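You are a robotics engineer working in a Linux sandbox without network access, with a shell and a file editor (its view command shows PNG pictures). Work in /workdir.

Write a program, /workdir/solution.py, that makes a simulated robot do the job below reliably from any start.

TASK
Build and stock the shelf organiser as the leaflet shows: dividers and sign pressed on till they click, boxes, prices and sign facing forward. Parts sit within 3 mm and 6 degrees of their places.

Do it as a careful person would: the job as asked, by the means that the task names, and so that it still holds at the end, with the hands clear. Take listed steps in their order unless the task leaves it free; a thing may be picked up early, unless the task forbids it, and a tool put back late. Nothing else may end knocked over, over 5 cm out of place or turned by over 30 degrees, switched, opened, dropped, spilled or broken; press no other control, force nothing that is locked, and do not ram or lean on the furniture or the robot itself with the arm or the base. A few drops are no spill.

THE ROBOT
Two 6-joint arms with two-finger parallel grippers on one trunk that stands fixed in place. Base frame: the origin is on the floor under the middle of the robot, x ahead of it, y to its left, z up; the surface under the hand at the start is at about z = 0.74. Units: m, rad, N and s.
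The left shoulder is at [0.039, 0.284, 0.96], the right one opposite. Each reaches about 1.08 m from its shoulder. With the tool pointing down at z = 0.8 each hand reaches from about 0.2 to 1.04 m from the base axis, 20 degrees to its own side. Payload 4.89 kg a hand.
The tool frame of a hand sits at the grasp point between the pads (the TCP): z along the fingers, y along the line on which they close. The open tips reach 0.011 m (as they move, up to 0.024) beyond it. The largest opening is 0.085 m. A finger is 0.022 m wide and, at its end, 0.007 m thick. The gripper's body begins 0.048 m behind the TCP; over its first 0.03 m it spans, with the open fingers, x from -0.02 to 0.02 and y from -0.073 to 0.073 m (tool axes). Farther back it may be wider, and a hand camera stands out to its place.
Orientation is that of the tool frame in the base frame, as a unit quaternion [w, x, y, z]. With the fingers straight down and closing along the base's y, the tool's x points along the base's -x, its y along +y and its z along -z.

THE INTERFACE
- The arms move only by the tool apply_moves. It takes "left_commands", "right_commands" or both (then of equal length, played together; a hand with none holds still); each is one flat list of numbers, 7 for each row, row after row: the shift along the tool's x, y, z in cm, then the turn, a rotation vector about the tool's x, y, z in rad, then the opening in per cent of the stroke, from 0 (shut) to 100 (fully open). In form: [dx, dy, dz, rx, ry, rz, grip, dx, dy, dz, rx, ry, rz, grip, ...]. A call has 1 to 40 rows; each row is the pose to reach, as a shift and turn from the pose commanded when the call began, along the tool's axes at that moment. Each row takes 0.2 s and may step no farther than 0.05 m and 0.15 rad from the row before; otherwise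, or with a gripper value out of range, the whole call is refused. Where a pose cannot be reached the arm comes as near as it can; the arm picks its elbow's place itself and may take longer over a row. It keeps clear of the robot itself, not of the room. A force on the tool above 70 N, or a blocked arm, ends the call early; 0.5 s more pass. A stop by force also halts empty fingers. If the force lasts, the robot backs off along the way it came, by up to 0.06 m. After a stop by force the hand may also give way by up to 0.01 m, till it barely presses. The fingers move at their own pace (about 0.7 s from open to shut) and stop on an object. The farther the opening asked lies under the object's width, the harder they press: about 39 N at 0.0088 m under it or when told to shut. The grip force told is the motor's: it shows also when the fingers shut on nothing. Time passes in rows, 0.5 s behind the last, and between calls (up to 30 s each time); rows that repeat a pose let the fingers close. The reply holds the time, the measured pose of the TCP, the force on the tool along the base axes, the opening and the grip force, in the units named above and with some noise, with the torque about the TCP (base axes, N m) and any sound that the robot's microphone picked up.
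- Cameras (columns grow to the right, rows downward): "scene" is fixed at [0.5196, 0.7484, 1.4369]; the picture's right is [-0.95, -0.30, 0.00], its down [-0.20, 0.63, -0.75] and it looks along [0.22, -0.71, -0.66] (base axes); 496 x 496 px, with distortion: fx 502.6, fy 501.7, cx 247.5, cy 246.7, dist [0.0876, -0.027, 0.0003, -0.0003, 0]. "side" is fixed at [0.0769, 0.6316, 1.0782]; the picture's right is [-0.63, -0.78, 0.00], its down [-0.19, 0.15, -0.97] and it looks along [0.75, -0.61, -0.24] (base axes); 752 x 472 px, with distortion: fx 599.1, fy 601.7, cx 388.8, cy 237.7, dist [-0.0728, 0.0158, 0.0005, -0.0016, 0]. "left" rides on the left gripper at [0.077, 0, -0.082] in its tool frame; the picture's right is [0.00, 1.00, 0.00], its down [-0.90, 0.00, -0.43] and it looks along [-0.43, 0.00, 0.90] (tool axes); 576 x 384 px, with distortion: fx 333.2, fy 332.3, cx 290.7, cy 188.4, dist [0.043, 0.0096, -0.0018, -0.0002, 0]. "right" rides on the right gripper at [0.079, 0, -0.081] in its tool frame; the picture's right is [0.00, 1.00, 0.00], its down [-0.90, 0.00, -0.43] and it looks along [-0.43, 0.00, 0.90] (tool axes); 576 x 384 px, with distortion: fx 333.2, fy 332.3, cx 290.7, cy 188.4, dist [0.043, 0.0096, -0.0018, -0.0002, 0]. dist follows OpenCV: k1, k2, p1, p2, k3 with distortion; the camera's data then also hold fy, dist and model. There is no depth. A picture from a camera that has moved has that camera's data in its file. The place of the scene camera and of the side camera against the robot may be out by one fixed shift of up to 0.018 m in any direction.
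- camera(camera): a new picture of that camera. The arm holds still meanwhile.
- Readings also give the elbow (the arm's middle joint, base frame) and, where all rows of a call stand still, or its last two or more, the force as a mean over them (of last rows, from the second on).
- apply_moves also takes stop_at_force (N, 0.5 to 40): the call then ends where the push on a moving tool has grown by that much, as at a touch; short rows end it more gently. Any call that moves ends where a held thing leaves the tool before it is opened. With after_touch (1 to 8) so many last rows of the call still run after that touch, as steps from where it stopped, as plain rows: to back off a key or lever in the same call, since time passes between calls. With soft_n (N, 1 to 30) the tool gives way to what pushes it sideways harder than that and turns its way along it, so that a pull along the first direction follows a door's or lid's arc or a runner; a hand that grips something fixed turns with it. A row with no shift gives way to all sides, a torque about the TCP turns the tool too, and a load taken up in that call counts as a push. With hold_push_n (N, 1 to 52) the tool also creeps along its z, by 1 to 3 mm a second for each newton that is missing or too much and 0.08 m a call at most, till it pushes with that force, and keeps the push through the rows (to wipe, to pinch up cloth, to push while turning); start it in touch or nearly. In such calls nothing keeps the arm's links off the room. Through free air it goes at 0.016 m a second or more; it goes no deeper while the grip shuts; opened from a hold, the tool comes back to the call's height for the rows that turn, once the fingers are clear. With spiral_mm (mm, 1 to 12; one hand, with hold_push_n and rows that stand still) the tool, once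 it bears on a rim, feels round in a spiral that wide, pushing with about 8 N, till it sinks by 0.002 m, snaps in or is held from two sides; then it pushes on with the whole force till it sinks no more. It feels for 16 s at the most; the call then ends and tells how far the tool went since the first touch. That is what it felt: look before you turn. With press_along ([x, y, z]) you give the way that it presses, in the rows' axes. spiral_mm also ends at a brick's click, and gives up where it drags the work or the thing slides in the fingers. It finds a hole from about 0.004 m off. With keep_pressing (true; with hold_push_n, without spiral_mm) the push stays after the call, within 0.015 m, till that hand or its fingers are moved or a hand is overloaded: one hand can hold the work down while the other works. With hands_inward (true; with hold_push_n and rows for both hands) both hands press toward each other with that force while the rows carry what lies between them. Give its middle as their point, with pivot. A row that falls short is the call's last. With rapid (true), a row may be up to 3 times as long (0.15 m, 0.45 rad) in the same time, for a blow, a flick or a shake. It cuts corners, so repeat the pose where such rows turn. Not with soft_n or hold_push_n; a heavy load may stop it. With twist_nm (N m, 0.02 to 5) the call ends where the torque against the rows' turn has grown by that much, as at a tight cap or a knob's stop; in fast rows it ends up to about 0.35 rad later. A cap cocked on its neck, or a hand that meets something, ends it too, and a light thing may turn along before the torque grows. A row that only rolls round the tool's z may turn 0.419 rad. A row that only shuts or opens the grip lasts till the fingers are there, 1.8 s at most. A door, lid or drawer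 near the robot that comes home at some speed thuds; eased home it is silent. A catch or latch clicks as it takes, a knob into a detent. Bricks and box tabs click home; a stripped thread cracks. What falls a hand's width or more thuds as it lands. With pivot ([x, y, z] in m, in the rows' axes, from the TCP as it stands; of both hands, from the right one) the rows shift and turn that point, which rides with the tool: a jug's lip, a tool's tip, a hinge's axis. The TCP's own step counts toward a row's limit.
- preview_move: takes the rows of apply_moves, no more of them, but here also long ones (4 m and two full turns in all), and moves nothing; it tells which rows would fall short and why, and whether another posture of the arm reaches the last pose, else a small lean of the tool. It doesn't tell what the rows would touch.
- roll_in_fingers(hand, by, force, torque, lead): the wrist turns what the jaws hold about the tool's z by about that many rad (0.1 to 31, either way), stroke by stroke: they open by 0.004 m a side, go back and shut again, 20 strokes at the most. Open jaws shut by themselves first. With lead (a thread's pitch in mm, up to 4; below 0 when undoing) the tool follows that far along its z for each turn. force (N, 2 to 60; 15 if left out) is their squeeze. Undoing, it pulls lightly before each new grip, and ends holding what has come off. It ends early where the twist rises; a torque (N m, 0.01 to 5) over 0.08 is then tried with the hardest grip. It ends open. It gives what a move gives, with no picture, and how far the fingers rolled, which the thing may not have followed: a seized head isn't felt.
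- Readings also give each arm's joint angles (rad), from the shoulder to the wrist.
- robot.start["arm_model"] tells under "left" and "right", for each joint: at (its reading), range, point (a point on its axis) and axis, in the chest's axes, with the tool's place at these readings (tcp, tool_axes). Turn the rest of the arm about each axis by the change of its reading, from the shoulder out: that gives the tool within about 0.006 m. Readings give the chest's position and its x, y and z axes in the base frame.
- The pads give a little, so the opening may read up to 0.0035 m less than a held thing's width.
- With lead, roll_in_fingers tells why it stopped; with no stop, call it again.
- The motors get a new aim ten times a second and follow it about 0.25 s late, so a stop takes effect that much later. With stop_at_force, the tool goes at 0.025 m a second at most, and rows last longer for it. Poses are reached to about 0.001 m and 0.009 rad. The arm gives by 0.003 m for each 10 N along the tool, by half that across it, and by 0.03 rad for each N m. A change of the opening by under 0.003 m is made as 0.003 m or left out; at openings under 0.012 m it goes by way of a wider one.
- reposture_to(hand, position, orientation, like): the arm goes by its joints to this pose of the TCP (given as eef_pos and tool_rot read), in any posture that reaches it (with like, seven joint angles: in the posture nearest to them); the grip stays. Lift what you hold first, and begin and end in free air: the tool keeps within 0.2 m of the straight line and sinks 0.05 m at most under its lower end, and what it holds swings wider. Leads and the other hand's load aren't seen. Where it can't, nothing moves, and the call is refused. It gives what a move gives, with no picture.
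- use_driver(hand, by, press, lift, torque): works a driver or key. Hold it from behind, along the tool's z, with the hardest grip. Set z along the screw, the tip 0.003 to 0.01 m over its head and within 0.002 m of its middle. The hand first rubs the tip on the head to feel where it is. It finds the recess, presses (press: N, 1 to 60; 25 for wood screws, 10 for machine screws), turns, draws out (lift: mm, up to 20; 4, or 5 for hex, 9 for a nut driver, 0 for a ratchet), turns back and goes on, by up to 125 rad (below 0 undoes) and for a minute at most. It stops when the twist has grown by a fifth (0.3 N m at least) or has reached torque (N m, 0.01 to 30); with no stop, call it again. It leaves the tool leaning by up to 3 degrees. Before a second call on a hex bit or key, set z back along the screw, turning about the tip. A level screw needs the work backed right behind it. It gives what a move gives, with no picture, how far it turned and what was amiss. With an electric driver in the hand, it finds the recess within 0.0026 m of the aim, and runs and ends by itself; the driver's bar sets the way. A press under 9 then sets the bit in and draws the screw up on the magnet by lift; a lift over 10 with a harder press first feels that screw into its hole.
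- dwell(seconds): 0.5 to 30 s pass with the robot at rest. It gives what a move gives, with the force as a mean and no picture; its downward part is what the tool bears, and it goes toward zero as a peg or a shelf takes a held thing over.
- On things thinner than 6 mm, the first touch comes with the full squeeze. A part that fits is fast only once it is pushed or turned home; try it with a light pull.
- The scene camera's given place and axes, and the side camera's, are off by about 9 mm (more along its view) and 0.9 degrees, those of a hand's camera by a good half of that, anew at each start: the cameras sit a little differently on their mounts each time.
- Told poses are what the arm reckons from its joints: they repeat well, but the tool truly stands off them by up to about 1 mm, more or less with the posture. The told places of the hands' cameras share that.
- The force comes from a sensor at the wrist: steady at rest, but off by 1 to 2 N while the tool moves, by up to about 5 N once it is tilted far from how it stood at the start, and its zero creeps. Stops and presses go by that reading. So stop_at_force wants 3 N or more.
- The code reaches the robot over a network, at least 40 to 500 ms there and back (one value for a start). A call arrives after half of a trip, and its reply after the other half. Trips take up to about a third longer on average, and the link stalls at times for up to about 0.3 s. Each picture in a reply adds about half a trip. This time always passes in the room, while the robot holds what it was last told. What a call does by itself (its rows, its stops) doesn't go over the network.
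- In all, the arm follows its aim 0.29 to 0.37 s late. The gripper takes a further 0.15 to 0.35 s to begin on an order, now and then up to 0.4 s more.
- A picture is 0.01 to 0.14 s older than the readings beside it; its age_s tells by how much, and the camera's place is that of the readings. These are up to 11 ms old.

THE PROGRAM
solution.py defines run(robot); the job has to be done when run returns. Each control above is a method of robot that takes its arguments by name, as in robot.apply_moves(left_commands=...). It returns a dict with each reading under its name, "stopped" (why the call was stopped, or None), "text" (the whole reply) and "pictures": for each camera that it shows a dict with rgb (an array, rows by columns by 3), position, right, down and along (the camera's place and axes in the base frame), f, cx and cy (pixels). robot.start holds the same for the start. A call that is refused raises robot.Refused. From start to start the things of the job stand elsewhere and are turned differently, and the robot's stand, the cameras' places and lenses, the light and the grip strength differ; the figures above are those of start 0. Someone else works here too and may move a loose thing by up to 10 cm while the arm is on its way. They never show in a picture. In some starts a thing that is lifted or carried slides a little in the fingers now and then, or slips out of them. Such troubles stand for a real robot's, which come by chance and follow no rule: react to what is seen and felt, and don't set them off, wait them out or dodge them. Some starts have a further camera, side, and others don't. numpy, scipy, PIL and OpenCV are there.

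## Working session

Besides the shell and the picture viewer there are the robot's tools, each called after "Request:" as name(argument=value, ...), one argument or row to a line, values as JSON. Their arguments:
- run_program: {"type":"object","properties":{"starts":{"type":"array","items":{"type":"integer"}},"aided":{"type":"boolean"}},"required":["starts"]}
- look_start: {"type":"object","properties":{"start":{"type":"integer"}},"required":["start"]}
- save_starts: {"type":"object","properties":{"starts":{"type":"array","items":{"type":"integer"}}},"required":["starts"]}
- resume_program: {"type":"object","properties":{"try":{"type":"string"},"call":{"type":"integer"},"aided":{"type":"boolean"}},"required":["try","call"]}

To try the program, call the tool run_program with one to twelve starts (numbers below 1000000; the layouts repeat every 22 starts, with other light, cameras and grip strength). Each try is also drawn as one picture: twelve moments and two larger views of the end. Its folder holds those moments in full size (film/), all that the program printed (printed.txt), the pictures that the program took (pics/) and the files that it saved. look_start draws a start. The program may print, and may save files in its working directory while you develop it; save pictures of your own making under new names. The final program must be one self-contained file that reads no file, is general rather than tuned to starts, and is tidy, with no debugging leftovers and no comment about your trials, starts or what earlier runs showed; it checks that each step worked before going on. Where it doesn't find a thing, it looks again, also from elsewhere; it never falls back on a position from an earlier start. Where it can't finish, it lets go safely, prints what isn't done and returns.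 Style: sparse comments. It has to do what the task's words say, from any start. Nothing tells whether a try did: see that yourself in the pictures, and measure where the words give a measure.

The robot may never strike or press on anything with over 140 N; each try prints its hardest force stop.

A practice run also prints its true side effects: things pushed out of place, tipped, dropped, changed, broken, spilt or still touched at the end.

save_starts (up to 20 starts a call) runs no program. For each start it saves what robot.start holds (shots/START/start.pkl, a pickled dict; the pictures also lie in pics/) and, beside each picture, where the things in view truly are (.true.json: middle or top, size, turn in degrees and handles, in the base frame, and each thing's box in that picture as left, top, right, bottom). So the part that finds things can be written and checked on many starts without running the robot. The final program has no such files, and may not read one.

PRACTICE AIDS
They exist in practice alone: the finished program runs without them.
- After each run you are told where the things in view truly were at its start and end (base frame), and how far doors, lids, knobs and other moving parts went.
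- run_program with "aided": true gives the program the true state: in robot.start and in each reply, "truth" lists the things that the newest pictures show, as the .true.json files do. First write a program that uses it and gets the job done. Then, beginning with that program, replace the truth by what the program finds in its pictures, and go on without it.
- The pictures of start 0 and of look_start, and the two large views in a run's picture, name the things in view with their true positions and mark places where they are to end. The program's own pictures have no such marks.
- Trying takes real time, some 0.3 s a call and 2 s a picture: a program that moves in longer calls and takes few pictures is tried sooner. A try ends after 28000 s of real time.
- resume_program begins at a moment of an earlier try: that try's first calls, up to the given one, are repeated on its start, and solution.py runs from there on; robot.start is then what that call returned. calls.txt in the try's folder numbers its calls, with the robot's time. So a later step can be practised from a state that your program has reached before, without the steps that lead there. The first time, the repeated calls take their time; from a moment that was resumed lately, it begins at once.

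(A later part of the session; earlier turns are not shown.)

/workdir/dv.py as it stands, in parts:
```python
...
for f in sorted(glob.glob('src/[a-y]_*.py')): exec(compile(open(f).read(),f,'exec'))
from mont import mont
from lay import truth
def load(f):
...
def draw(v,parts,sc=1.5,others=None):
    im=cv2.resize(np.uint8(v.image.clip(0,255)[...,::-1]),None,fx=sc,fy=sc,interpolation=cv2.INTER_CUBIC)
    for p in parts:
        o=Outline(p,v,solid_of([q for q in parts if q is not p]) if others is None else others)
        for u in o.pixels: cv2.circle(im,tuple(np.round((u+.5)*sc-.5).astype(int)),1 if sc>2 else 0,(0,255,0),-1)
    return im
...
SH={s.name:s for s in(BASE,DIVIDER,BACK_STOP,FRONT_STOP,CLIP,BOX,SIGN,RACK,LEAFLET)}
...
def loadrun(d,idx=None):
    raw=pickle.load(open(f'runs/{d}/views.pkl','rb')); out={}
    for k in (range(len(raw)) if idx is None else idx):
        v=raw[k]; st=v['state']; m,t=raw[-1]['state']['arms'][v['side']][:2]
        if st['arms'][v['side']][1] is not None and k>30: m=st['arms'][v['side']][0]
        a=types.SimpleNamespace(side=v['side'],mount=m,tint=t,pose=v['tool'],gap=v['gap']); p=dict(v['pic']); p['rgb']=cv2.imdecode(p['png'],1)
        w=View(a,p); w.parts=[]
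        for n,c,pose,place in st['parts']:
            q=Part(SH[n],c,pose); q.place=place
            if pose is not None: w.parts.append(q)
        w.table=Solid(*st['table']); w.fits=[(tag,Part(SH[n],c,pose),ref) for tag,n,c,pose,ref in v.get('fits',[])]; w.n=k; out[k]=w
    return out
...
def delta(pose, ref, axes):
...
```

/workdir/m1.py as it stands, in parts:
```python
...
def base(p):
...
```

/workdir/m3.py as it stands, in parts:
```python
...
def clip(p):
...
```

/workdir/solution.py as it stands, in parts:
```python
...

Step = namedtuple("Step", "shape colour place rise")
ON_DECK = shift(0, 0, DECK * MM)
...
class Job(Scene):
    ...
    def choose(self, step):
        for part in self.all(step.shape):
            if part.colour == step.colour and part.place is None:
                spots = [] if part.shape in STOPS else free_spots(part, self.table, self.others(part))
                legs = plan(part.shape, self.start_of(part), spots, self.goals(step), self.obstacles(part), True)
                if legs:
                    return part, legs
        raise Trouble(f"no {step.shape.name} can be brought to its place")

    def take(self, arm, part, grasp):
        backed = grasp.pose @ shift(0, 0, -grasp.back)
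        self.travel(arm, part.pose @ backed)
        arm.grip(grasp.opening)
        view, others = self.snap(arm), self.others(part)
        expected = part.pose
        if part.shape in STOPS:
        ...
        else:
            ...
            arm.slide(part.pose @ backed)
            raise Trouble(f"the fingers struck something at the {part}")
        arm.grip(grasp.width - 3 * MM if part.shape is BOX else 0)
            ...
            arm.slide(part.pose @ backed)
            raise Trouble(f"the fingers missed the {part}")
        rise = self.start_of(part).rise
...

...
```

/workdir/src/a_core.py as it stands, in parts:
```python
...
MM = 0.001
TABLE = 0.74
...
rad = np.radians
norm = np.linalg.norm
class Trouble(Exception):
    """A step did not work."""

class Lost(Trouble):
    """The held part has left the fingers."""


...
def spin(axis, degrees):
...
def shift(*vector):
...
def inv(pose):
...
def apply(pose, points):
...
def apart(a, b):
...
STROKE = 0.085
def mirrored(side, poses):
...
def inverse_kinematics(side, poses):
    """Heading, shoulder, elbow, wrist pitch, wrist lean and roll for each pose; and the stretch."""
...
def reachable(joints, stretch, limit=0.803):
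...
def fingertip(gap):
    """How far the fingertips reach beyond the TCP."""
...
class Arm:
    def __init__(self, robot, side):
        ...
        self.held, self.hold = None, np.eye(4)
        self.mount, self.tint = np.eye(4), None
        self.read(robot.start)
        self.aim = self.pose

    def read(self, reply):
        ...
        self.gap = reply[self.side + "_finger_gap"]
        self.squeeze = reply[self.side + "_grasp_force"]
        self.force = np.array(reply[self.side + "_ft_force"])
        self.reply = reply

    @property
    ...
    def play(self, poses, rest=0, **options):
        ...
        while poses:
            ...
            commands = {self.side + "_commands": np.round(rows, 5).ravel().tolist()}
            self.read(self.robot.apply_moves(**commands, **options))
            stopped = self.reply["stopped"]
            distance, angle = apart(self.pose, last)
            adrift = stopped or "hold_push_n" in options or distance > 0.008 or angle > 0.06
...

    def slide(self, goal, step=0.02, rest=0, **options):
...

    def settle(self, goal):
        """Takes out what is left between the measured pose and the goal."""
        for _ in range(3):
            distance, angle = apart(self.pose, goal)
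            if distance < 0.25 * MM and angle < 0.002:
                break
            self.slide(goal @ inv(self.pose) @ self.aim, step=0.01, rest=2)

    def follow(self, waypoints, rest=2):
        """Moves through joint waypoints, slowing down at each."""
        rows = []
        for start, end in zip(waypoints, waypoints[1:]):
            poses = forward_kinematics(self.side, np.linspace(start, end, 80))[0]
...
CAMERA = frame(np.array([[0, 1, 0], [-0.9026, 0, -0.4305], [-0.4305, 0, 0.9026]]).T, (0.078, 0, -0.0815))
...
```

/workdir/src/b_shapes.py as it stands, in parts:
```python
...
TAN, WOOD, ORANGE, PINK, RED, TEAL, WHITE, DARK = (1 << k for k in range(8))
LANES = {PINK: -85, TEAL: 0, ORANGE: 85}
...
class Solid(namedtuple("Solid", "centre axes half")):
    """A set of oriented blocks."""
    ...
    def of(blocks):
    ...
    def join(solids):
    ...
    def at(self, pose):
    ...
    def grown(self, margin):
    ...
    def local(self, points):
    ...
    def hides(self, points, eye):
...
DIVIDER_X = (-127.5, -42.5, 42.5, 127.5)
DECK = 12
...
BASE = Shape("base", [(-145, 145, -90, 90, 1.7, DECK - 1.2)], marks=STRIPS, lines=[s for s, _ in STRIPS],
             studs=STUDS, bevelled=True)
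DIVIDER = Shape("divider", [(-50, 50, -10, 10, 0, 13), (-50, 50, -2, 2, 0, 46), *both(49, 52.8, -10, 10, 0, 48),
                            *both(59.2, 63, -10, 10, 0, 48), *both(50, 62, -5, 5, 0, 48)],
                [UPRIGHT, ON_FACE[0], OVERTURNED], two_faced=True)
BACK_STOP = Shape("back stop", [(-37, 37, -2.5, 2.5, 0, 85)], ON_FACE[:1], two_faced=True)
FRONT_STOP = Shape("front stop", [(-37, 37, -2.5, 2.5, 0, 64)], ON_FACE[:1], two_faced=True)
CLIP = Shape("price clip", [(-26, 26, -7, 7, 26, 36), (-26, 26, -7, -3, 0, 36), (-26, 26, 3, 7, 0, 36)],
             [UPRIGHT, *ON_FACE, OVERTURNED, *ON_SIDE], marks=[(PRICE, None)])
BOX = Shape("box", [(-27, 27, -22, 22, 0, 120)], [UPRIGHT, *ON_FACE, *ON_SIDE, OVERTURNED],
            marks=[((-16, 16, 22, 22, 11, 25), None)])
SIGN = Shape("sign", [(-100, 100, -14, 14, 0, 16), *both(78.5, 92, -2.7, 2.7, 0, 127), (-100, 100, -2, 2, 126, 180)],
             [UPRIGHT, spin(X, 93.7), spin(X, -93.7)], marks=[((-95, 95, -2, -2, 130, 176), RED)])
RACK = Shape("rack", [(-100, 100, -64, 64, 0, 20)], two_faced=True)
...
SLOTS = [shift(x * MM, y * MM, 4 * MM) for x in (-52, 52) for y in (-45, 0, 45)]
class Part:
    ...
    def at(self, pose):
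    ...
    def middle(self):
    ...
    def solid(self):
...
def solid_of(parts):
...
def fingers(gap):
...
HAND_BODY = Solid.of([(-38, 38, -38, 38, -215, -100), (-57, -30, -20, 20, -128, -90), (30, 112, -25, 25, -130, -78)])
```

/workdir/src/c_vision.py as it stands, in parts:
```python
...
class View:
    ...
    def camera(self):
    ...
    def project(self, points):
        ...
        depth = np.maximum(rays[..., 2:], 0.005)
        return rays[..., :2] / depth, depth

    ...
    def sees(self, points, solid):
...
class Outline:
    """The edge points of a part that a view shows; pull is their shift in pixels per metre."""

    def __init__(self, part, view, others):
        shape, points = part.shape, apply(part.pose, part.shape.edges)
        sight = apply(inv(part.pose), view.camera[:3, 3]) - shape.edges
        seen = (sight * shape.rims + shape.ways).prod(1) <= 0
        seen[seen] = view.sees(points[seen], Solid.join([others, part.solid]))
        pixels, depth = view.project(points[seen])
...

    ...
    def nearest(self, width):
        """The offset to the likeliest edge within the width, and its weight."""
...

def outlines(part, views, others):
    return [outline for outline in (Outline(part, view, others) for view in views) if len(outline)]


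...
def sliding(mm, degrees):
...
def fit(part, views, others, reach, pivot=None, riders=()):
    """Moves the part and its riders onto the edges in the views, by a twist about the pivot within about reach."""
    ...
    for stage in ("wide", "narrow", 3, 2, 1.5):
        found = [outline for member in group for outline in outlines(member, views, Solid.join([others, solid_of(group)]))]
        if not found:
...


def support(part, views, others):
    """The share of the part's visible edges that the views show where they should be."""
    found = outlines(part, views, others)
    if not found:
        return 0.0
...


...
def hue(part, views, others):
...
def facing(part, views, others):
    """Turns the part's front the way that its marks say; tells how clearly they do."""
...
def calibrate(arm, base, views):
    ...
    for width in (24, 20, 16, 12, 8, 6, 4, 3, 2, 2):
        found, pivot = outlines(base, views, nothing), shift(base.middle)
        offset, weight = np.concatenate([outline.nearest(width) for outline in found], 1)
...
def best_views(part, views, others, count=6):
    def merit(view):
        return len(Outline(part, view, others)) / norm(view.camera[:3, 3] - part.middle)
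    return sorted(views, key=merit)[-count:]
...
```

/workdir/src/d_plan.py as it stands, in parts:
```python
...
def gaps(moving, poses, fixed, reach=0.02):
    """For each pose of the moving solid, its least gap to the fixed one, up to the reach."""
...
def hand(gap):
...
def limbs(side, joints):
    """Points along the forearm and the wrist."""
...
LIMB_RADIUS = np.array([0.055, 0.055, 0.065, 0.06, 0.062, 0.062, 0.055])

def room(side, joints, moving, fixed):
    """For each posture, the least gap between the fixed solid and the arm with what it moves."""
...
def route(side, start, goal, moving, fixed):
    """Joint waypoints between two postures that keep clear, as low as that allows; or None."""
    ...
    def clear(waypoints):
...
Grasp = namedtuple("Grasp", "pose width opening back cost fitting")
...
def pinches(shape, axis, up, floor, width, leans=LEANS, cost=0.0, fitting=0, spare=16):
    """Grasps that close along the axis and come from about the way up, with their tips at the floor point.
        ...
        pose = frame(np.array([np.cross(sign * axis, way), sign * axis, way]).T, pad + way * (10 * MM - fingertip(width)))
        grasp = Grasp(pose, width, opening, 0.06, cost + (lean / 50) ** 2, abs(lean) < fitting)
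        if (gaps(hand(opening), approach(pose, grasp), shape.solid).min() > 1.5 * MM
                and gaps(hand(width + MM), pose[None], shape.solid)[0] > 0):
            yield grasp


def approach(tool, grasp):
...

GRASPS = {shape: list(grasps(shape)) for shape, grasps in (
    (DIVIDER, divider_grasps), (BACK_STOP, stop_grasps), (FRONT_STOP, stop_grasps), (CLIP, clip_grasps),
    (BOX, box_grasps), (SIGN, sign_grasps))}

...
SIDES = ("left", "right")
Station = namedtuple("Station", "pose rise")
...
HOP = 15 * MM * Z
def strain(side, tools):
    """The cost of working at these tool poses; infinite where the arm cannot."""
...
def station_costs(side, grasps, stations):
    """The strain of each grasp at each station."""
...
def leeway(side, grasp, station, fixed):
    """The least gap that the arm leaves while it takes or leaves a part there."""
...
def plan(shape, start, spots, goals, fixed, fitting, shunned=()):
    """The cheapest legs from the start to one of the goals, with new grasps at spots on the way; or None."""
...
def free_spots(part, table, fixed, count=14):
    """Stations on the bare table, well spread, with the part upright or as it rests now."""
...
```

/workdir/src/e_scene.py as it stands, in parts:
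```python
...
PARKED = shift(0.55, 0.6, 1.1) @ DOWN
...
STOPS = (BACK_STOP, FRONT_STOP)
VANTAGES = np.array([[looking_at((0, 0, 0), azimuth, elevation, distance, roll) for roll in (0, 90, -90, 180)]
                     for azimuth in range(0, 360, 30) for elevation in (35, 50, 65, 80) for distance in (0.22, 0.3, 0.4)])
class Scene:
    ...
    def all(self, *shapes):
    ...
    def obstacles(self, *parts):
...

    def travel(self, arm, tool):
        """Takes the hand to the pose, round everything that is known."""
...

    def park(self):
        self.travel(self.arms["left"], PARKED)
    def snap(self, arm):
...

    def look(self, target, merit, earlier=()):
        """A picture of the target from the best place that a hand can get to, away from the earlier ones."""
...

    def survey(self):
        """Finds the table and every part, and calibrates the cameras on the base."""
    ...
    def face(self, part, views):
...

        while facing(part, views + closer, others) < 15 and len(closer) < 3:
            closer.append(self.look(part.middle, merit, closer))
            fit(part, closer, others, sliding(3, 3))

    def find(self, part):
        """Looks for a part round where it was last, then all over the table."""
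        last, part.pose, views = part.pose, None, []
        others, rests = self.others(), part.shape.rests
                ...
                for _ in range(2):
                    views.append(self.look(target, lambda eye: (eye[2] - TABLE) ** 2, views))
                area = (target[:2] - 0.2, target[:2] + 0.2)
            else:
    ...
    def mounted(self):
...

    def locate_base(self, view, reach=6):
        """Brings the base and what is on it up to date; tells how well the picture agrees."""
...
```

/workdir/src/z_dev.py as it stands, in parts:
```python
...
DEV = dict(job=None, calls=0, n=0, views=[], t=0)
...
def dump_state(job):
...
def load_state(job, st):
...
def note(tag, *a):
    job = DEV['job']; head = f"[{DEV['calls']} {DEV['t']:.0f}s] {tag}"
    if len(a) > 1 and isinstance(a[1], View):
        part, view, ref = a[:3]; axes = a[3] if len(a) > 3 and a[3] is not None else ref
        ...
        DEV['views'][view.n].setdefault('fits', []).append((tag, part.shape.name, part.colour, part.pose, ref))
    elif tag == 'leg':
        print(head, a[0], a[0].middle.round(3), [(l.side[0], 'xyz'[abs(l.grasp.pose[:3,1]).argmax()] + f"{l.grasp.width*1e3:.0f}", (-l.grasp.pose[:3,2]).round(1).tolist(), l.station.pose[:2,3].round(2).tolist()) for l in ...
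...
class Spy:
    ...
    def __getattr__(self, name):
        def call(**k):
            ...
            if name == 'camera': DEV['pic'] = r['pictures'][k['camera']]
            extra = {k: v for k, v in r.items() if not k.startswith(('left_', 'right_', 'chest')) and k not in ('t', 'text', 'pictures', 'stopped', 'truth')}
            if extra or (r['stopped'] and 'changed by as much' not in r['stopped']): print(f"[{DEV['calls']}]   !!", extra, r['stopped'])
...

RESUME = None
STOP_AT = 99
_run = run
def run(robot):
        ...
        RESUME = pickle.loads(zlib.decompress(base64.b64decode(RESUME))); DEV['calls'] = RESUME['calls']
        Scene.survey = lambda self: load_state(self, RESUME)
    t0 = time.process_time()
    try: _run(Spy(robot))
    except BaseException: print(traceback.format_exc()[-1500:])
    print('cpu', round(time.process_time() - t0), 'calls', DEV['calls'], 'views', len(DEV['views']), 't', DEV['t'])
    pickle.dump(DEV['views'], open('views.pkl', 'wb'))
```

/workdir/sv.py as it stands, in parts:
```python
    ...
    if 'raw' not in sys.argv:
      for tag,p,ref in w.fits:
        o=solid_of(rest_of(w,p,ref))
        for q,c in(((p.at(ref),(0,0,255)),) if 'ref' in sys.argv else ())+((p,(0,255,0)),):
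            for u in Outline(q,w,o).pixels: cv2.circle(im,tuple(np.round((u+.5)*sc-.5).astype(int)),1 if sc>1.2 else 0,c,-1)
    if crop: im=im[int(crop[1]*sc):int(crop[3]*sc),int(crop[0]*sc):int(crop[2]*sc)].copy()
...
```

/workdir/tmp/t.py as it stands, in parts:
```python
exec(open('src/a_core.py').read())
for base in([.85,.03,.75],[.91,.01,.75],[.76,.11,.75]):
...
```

View /workdir/tmp/a.png

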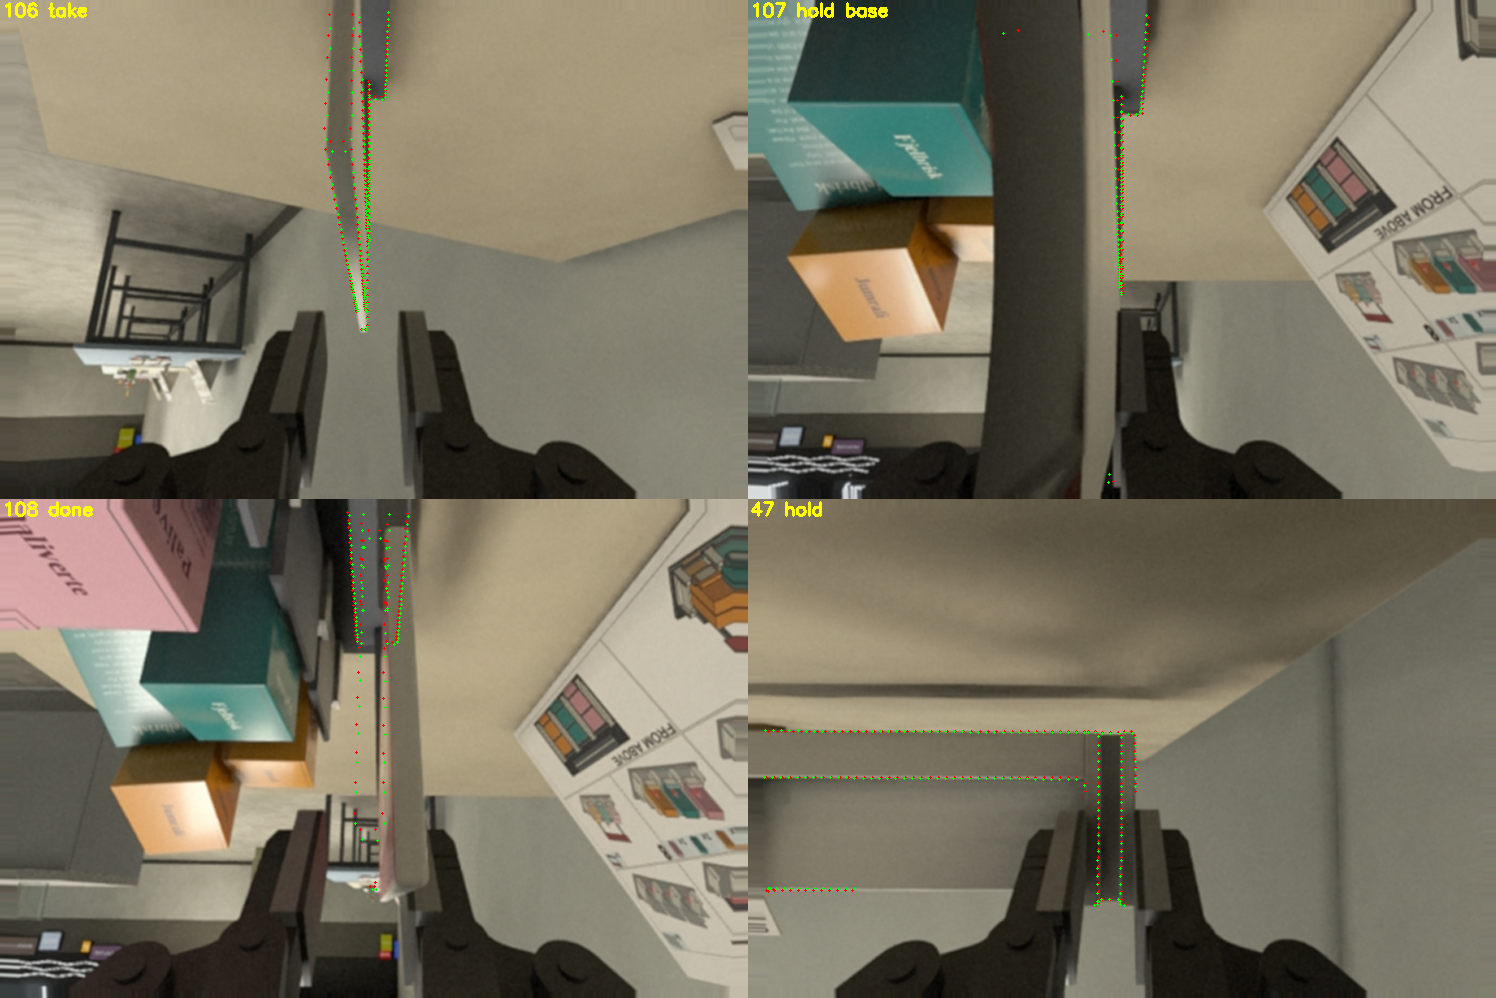

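```bash
cd /workdir && python3 - <<'EOF'
p='src/c_vision.py'; s=open(p).read()
def rep(a,b,cnt=1):
    global s
    assert s.count(a)>=1,a
    s=s.replace(a,b)
rep('''def outlines(part, views, others):
    return [outline for outline in (Outline(part, view, others) for view in views) if len(outline)]
''','''def outlines(group, views, others):
    others = Solid.join([others, solid_of(group)])
    return [outline for outline in (Outline(part, view, others) for part in group for view in views) if len(outline)]
''')
rep("seen[seen] = view.sees(points[seen], Solid.join([others, part.solid]))","seen[seen] = view.sees(points[seen], solid)")
rep("    def __init__(self, part, view, others):\n        shape","    def __init__(self, part, view, solid):\n        shape")
rep("found = [outline for member in group for outline in outlines(member, views, Solid.join([others, solid_of(group)]))]","found = outlines(group, views, others)")
rep('''def support(part, views, others):
    """The share of the part's visible edges that the views show where they should be."""
    found = outlines(part, views, others)
''','''def vagueness(group, view, others, pivot):
    """How far, for each pixel of error, a level shift at the pivot stays open in this view."""
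    knowledge = np.eye(4) / np.array([0.01, 0.01, 0.002, 0.05]) ** 2
    for outline in outlines(group, [view], others):
        jacobian = outline.jacobian(pivot)[:, [0, 1, 2, 5]]
        offset, weight = outline.nearest(2)
        knowledge = knowledge + jacobian.T * weight * (abs(offset) < 1) @ jacobian
    return np.sqrt(np.linalg.inv(knowledge).diagonal()[:2].sum())


def support(part, views, others, riders=()):
    """The share of the part's visible edges that the views show where they should be."""
    found = outlines([part, *riders], views, others)
''')
rep("found, pivot = outlines(base, views, nothing)","found, pivot = outlines([base], views, nothing)")
rep("return len(Outline(part, view, others)) / norm","return sum(map(len, outlines([part], [view], others))) / norm")
open(p,'w').write(s)

p='src/a_core.py'; s=open(p).read()
rep('''        self.reply = reply
''','''        self.heard += reply.get("heard", "") or ""
''')
rep('''        self.mount, self.tint = np.eye(4), None
''','''        self.mount, self.tint = np.eye(4), None
        self.heard = ""
''')
rep('''            self.read(self.robot.apply_moves(**commands, **options))
            stopped = self.reply["stopped"]
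''','''            reply = self.robot.apply_moves(**commands, **options)
            self.read(reply)
            stopped = reply["stopped"]
''')
rep('''        self.squeeze = reply[self.side + "_grasp_force"]
''','''        self.squeeze = reply[self.side + "_grasp_force"]
''')
rep('''    def settle(self, goal):
        """Takes out what is left between the measured pose and the goal."""
        for _ in range(3):
            distance, angle = apart(self.pose, goal)
            if distance < 0.25 * MM and angle < 0.002:
                break
            self.slide(goal @ inv(self.pose) @ self.aim, step=0.01, rest=2)
''','''    def settle(self, goal):
        """Takes out what is left between the measured pose and the goal."""
        for _ in range(3):
            distance, angle = apart(self.pose, goal)
            if distance < 0.3 * MM and angle < 0.003:
                break
            self.slide(goal @ inv(self.pose) @ self.aim, step=0.01, rest=1)

    def press(self, force, rows=6, **options):
        """Pushes straight down with the force."""
        return self.play([self.aim] * rows, hold_push_n=force, press_along=(-self.aim[2, :3]).tolist(), **options)
''')
open(p,'w').write(s)

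p='src/d_plan.py'; s=open(p).read()
rep('''        grasp = Grasp(pose, width, opening, 0.06, cost + (lean / 50) ** 2, abs(lean) < fitting)
        if (gaps(hand(opening), approach(pose, grasp), shape.solid).min() > 1.5 * MM
                and gaps(hand(width + MM), pose[None], shape.solid)[0] > 0):
            yield grasp
''','''        back = next((d for d in (0.06, 0.07, 0.08) if gaps(fingers(opening).grown(np.array([0, 0.01, 0])),
                                                           pose[None] @ shift(0, 0, -d), shape.solid)[0] > 0.018), 0.09)
        grasp = Grasp(pose, width, opening, back, cost + (lean / 50) ** 2, abs(lean) < fitting)
        if (gaps(hand(opening), approach(pose, grasp), shape.solid).min() > 1.5 * MM
                and gaps(HAND_BODY, pose[None], shape.solid)[0] > 6 * MM
                and gaps(fingers(width + MM), pose[None], shape.solid)[0] > 0):
            yield grasp
''')
rep('''def room(side''','''def body(side, tool, gap):
    """The hand and the lower arm as blocks."""
    points = limbs(side, inverse_kinematics(side, tool)[0])
    cubes = Solid(points, np.tile(np.eye(3), (len(points), 1, 1)), LIMB_RADIUS[:, None] * np.full(3, 0.85))
    return Solid.join([hand(gap).at(tool), cubes])


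def room(side''')
rep('''GRASPS = {shape''','''def stud_grasps(shape):
    for x, y in itertools.product(DIVIDER_X, (-50, 14)):
        yield from pinches(shape, X, Z, (x, y, DECK + 1.6), 7, (0, 15, -15), spare=14)
        yield from pinches(shape, Y, Z, (x, y, DECK + 1.6), 14, (0, 15, -15), spare=14)


GRASPS = {shape''')
rep("(BOX, box_grasps), (SIGN, sign_grasps))}","(BOX, box_grasps), (SIGN, sign_grasps), (BASE, stud_grasps))}")
open(p,'w').write(s)

p='src/e_scene.py'; s=open(p).read()
a=s.index('    def travel(self'); b=s.index('    def park(self')
s=s[:a]+'''    def partner(self, arm):
        return next(other for other in self.arms.values() if other is not arm)

    def travel(self, arm, tool):
        """Parks the other hand and takes this one to the pose."""
        idle = self.partner(arm)
        if apart(idle.aim, mirrored(idle.side, PARKED))[0] > 0.01:
            self.move(idle, mirrored(idle.side, PARKED))
        self.move(arm, tool)

    def way(self, arm, tool):
        """Joint waypoints to the pose, round everything that is known; or None."""
        joints, stretch = inverse_kinematics(arm.side, tool)
        other = self.partner(arm)
        moving = Solid.join([hand(arm.gap)] + ([arm.held.shape.solid.at(arm.hold)] if arm.held else []))
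        fixed = Solid.join([self.obstacles(arm.held), body(other.side, other.pose, other.gap).grown(0.02)])
        return route(arm.side, arm.joints, joints, moving, fixed) if reachable(joints, stretch) else None

    def move(self, arm, tool, waypoints=None):
        waypoints = waypoints or self.way(arm, tool)
        if not waypoints:
            raise Blocked(f"the {arm.side} hand has no free way")
        if arm.follow(waypoints):
            raise Trouble(f"the {arm.side} hand was stopped on its way")

'''+s[b:]
a=s.index('    def look(self'); b=s.index('    def survey(self')
s=s[:a]+'''    def look(self, target, merit, earlier=(), busy=None, reserved=Solid.of([])):
        """A picture of the target from the best place that a hand can get to, away from the earlier ones.

        A busy arm stays where it is, and the reserved space is left to it. None if there is no such place.
        """
        arms = [arm for arm in self.arms.values() if arm is not busy]
        tools = shift(target) @ VANTAGES
        eyes = (tools[:, 0] @ CAMERA)[:, :3, 3]
        merits = np.array([merit(eye) for eye in eyes])
        for view in earlier:
            merits *= np.clip(norm(eyes - view.camera[:3, 3], axis=1) / 0.25, 0, 1)
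        scores = np.array([merits[:, None] / (8 + strain(arm.side, tools)) for arm in arms])
        fixed = Solid.join([self.obstacles(), reserved])
        for index in np.argsort(-scores, axis=None)[:np.count_nonzero(scores > 0)]:
            which, *vantage = np.unravel_index(index, scores.shape)
            arm, tool = arms[which], tools[tuple(vantage)]
            if room(arm.side, inverse_kinematics(arm.side, tool[None])[0], hand(STROKE), fixed)[0] > 0.019:
                try:
                    (self.move if busy else self.travel)(arm, tool)
                except Blocked:
                    continue
                if arm.gap < 0.06 and not arm.held:
                    arm.grip(STROKE)
                return self.snap(arm)
        return None

'''+s[b:]
rep('''        while facing(part, views + closer, others) < 15 and len(closer) < 3:
            closer.append(self.look(part.middle, merit, closer))
            fit(part, closer, others, sliding(3, 3))
''','''        while facing(part, views + closer, others) < 15 and len(closer) < 3:
            view = self.look(part.middle, merit, closer)
            if view is None:
                break
            closer.append(view)
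            fit(part, closer, others, sliding(3, 3))
''')
rep('''                    views.append(self.look(target, lambda eye: (eye[2] - TABLE) ** 2, views))
''','''                    views += filter(None, [self.look(target, lambda eye: (eye[2] - TABLE) ** 2, views)])
''')
a=s.index('    def locate_base(self')
s=s[:a]+'''    def sight_base(self, view, near, hands=Solid.of([])):
        """The base's pose by this picture, if it shows it well enough near the point; else None."""
        rigid = [part for part in self.mounted() if part.shape is DIVIDER]
        others = Solid.join([self.others(self.base, *rigid), hands])
        base, *riders = [part.at(part.pose) for part in [self.base, *rigid]]
        fit(base, [view], others, np.array([6 * MM, 6 * MM, 1.5 * MM, 0, 0, rad(1.5)]), shift(near), riders)
        agreement, doubt = support(base, [view], others, riders), vagueness([base, *riders], view, others, shift(near))
        note("base", base, view, self.base.pose, None, agreement, doubt / MM, (base.pose @ inv(self.base.pose) @ shift(near))[:3, 3] / MM - near / MM)
        return base.pose if agreement > 0.6 and doubt < 0.5 * MM else None

    def set_base(self, pose):
        self.base.pose = pose
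        for part in self.mounted():
            part.pose = pose @ part.place
'''
open(p,'w').write(s)
p='src/a_core.py'; s=open(p).read()
rep('''class Lost(Trouble):''','''class Blocked(Trouble):
    """There is no free way; nothing has moved."""


class Lost(Trouble):''')
open(p,'w').write(s)
EOF
cat > src/f_job.py <<'EOF'


# ---------------------------------------------------------------- handling parts

CLICKING = (DIVIDER, SIGN)


class Handler(Scene):
    def station_of(self, part):
        return Station(part.pose, HOP * (1.7 if part.shape in STOPS else 1))

    def confirm(self, part, view):
        """Fits a resting part to the picture; tells whether it is about where it was thought to be."""
        seen, others = part.at(part.pose), self.others(part)
        if part.shape in STOPS:
            fit(seen, [view], others, np.r_[1.5 * MM, 2 * MM, 0, rad(3), 0, rad(1)], pivot=part.pose)
            score = support(seen, [view], others)
        else:
            fit(seen, [view], others, sliding(6, 5))
            score = support(seen, [view], others) * min(1, hue(seen, [view], others) / 0.12)
        note("seen", seen, view, part.pose, None, part, score)
        if score > 0.45:
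            part.pose = seen.pose
        return score > 0.45

    def close_on(self, arm, part, grasp):
        backed = grasp.pose @ shift(0, 0, -grasp.back)
        self.travel(arm, part.pose @ backed)
        arm.grip(grasp.opening)
        if not self.confirm(part, self.snap(arm)):
            raise Trouble(f"the {part} is not where it was")
        tool = part.pose @ grasp.pose
        arm.slide(tool @ shift(0, 0, 0.015 - grasp.back))
        if arm.slide(tool, rest=1, stop_at_force=6):
            arm.slide(part.pose @ backed)
            raise Trouble(f"the fingers struck something at the {part}")
        arm.grip(grasp.width - 4 * MM if part.shape is BOX else 0)
        note("grip", arm.gap, grasp.width, arm.squeeze, arm.force)
        if abs(arm.gap - grasp.width) > 2.5 * MM:
            self.release(arm, grasp)
            raise Trouble(f"the fingers missed the {part}")

    def take(self, arm, part, grasp):
        self.close_on(arm, part, grasp)
        rise = self.station_of(part).rise
        arm.held, arm.hold = part, inv(grasp.pose)
        arm.slide(shift(rise) @ arm.aim, step=0.008)

    def release(self, arm, grasp):
        arm.held = None
        arm.grip(grasp.opening)
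        arm.slide(arm.aim @ shift(0, 0, -grasp.back), rest=1)

    def side_view(self, arm, tools):
        """The other hand's picture of the held part, from about the line on which the fingers close."""
        part, hands = arm.held, body(arm.side, arm.pose, arm.gap)
        points = apply(part.pose, part.shape.hull.grown(MM).corners()[0])
        others = Solid.join([self.others(part), hands])
        target = (part.middle + np.r_[part.middle[:2], TABLE]) / 2

        def merit(eye):
            sight = eye - part.middle
            square = (sight @ arm.pose[:3, 1] / norm(sight)) ** 2
            return (1 - others.hides(points, eye).mean()) ** 2 * (0.1 + square) / max(norm(sight), 4 * part.shape.radius)

        reserved = Solid.join([body(arm.side, tool, STROKE).grown(0.03) for tool in tools])
        return self.look(target, merit, busy=arm, reserved=reserved)

    def inspect_hold(self, arm, views):
        """Finds how the part sits in the fingers; it may have slid or swung about the pads."""
        part = arm.held
        others = Solid.join([self.others(part), hand(arm.gap).at(arm.pose)])
        pads = arm.pose @ shift(0, 0, fingertip(arm.gap) - 0.01)
        score = 0
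        for mm, degrees in ((2, 1), (6, 6), (15, 20)):
            if score > 0.8:
                break
            guess = part.at(arm.pose @ arm.hold)
            fit(guess, views, others, np.r_[mm * MM, 2 * MM, mm * MM, rad([0.5, degrees, 0.5])], pads)
            rival = support(guess, views, others)
            note("hold", guess, views, arm.pose @ arm.hold, arm.pose, part, rival)
            if rival > score + 0.06:
                score, part.pose = rival, guess.pose
        arm.hold = inv(arm.pose) @ part.pose
        return score

    def set_down(self, arm, grasp, station):
        part = arm.held
        self.travel(arm, shift(station.rise) @ station.pose @ inv(arm.hold))
        self.inspect_hold(arm, [self.snap(arm)])
        tool = station.pose @ inv(arm.hold)
        arm.slide(shift(0, 0, 6 * MM) @ tool)
        stopped = arm.slide(shift(0, 0, -6 * MM) @ tool, step=0.003, rest=1, stop_at_force=4)
        note("down", stopped, (arm.pose - tool)[:3, 3] / MM, arm.force)
        self.release(arm, grasp)
        part.pose = station.pose
        if not self.confirm(part, self.snap(arm)):
            raise Trouble(f"the {part} did not stay as it was put")

    def align(self, arm, grasp, place, rise):
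        """Measures the held part against the base with both cameras."""
        part, goal = arm.held, self.base.pose @ place
        tool = goal @ inv(arm.hold)
        own = self.snap(arm)
        other = self.side_view(arm, [arm.pose, tool, tool @ shift(0, 0, -grasp.back)])
        views = []
        for view in filter(None, (own, other)):
            pose = self.sight_base(view, goal[:3, 3], body(arm.side, arm.pose, arm.gap) if view is other else Solid.of([]))
            if pose is not None:
                if not views:
                    self.set_base(pose)
                view.told = self.base.pose @ inv(pose) @ view.told
                views.append(view)
        if not views:
            raise Trouble("the base is not where it was")
        if self.inspect_hold(arm, views) < 0.4:
            raise Trouble(f"the {part} cannot be made out in the fingers")

    def lower(self, arm, tool, rise):
        """Lowers the held part from above its place till it touches; tells how much is missing."""
        above = shift(0, 0, rise[2]) @ tool
        arm.slide(above, step=0.004, rest=1)
        arm.settle(above)
        stopped = arm.slide(shift(0, 0, -rise[2] - 3 * MM) @ arm.aim, step=0.004, rest=1, stop_at_force=6)
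        note("lower", stopped, (arm.pose - tool)[:3, 3] / MM, arm.force)
        return arm.pose[2, 3] - tool[2, 3]

    def mount(self, arm, grasp, station):
        part, place = arm.held, inv(self.base.pose) @ station.pose
        self.travel(arm, shift(station.rise) @ station.pose @ inv(arm.hold))
        for attempt in range(3):
            self.align(arm, grasp, place, station.rise)
            tool = self.base.pose @ place @ inv(arm.hold)
            arm.heard = ""
            missing = self.lower(arm, tool, station.rise)
            if missing > 4.5 * MM and attempt and part.shape is not BOX:
                stopped = arm.press(8, spiral_mm=3)
                missing = arm.pose[2, 3] - tool[2, 3]
                note("spiral", stopped, (arm.pose - tool)[:3, 3] / MM, arm.force)
            if part.shape in CLICKING and missing < 6 * MM:
                for force in (25, 40, 52):
                    if "snap" not in arm.heard:
                        arm.press(force)
                        note("press", force, (arm.pose - tool)[:3, 3] / MM, arm.force, arm.heard)
                arm.slide(shift(0, 0, 0.7 * MM) @ arm.pose)
                if "snap" in arm.heard:
                    break
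            elif missing < 4.5 * MM:
                break
            arm.slide(shift(0, 0, tool[2, 3] + station.rise[2] - arm.pose[2, 3]) @ arm.pose, step=0.006, rest=1)
        else:
            raise Trouble(f"the {part} does not go home")
        self.release(arm, grasp)
        part.place, part.pose = place, self.base.pose @ place
        self.verify(part, [self.snap(self.partner(arm)), self.snap(arm)], arm)

    def verify(self, part, views, arm):
        hands, good = body(arm.side, arm.pose, arm.gap), []
        for view in views:
            pose = self.sight_base(view, part.pose[:3, 3], hands if view.arm is not arm else Solid.of([]))
            if pose is not None:
                view.told = self.base.pose @ inv(pose) @ view.told
                good.append(view)
        seen, others = part.at(part.pose), Solid.join([self.others(part), hand(arm.gap).at(arm.pose)])
        fit(seen, good, others, np.r_[4 * MM, 4 * MM, 4 * MM, 0, 0, rad(3)])
        note("done", seen, good, part.pose, None, part, support(seen, good, others))


# ---------------------------------------------------------------- the job

Step = namedtuple("Step", "shape colour place rise")


def step(shape, colour, x, y, z, rise, yaw=0):
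    return Step(shape, colour, shift(np.array([x, y, z]) * MM) @ spin(Z, yaw), np.array(rise) * MM)


STEPS = ([step(DIVIDER, WHITE, x, -18, DECK, (0, 0, 18), 90) for x in DIVIDER_X]
         + [step(BACK_STOP, DARK, x, 38, DECK, (0, 0, 58)) for x in LANES.values()]
         + [step(FRONT_STOP, DARK, x, -74, DECK, (0, 0, 58)) for x in LANES.values()]
         + [step(CLIP, colour, x, -74, 50, (0, 0, 36)) for colour, x in LANES.items()]
         + [step(BOX, colour, x, 9, DECK, (0, -10, 58)) for colour, x in LANES.items()]
         + [step(BOX, colour, x, -40.5, DECK, (0, -10, 86)) for colour, x in LANES.items()]
         + [step(SIGN, DARK | RED, 0, 72, DECK, (0, 8, 18))])
MOVABLE = (DIVIDER, CLIP, BOX, SIGN)


def goals(step, base):
    return [Station(base @ step.place @ alike, base[:3, :3] @ step.rise) for alike in step.shape.alike]


class Job(Handler):
    def loose(self, *shapes):
        return [part for part in self.all(*shapes) if part.place is None and part.pose is not None]

    def difficulty(self, shifts):
        """The strain of each step for each shift of the base."""
        rows, built = [], [self.base.solid]
        for step in STEPS:
            pose = self.base.pose @ step.place
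            grasps = [grasp for grasp in GRASPS[step.shape] if grasp.fitting and gaps(
                hand(grasp.opening), approach(pose @ grasp.pose, grasp), Solid.join(built)).min() > 2 * MM]
            stations = [goal for vector in shifts for goal in goals(step, shift(vector) @ self.base.pose)]
            sources = [self.station_of(part) for part in self.loose(step.shape) if part.colour == step.colour]
            costs = []
            for side in SIDES:
                cost = station_costs(side, grasps, stations) + np.array([[grasp.cost] for grasp in grasps])
                if step.shape in STOPS:
                    cost += np.where(np.isfinite(station_costs(side, grasps, sources)).mean(1) > 0.5, 0, np.inf)[:, None]
                costs.append(cost.reshape(len(grasps), len(shifts), -1).min((0, 2)))
            rows.append(np.min(costs, 0))
            built.append(step.shape.solid.at(pose))
        return np.array(rows)

    def pull_grasps(self, vector, fixed):
        """The ways to draw the base along by a stud that lies in line with its middle, the easiest first."""
        way, found = vector / norm(vector), []
        stations = [Station(shift(f * vector) @ self.base.pose, 0 * Z) for f in (0, 0.5, 1)]
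        for side in SIDES:
            for grasp, cost in zip(GRASPS[BASE], station_costs(side, GRASPS[BASE], stations).max(1)):
                stud = self.base.pose[:3, :3] @ apply(grasp.pose, fingertip(grasp.width) * Z)
                lever = abs(np.cross(stud, way)[2])
                if np.isfinite(cost) and lever < 0.025 and stud @ way > 0:
                    found.append((cost + grasp.cost + 40 * lever, side, grasp))
        return [(side, grasp) for _, side, grasp in sorted(found, key=lambda entry: entry[0])
                if min(leeway(side, grasp, station, fixed) for station in stations) > 5 * MM]

    def bring_base(self):
        """Slides the base nearer if some of the places lie beyond easy reach. Tells whether it is done."""
        shifts = np.array([(0, 0, 0)] + [(x, y, 0) for x in np.arange(-0.2, 0.001, 0.02)
                                         for y in np.arange(-0.2, 0.201, 0.02) if np.hypot(x, y) > 0.015])
        strains = np.minimum(self.difficulty(shifts), 30)
        costs = strains.sum(0) / 4 + 2 * np.maximum(strains.max(0), 2.2) + 25 * norm(shifts, axis=1)
        note("difficulty", strains[:, 0])
        if strains[:, 0].max() < 3.2:
            return True
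        movable, options = self.loose(*MOVABLE), []
        fixed = self.others(self.base, *movable)
        for vector, cost in zip(shifts[1:], costs[1:]):
            path = np.array([shift(f * vector) @ self.base.pose for f in np.linspace(0.15, 1, 7)])
            corners = self.table.local(apply(path[-1], BASE.vertices))[0]
            if cost < costs[0] - 1 and (abs(corners) < self.table.half[0] + 0.01)[:, :2].all() \
                    and gaps(BASE.solid, path, fixed).min() > 8 * MM:
                blockers = [part for part in movable if gaps(BASE.solid, path, part.solid).min() < 8 * MM]
                options.append((cost + 1.2 * len(blockers), vector, path, blockers))
        for _, vector, path, blockers in sorted(options, key=lambda option: option[0]):
            for side, grasp in self.pull_grasps(vector, self.obstacles(self.base, *blockers))[:1]:
                note("pull", vector * 1000, [str(part) for part in blockers], side)
                reserved = Solid.join([BASE.solid.at(pose) for pose in path])
                if all(self.clear_away(part, reserved) for part in blockers):
                    self.pull(self.arms[side], grasp, vector)
                    return False
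        return True

    def pull(self, arm, grasp, vector):
        self.close_on(arm, self.base, grasp)
        start = arm.pose
        stopped = arm.slide(shift(vector) @ arm.aim, step=0.008, rest=1)
        note("pulled", stopped, (arm.pose - start)[:3, 3] / MM, arm.force)
        self.set_base(shift(*(arm.pose - start)[:2, 3], 0) @ self.base.pose)
        self.release(arm, grasp)
        self.find(self.base)

    def clear_away(self, part, reserved):
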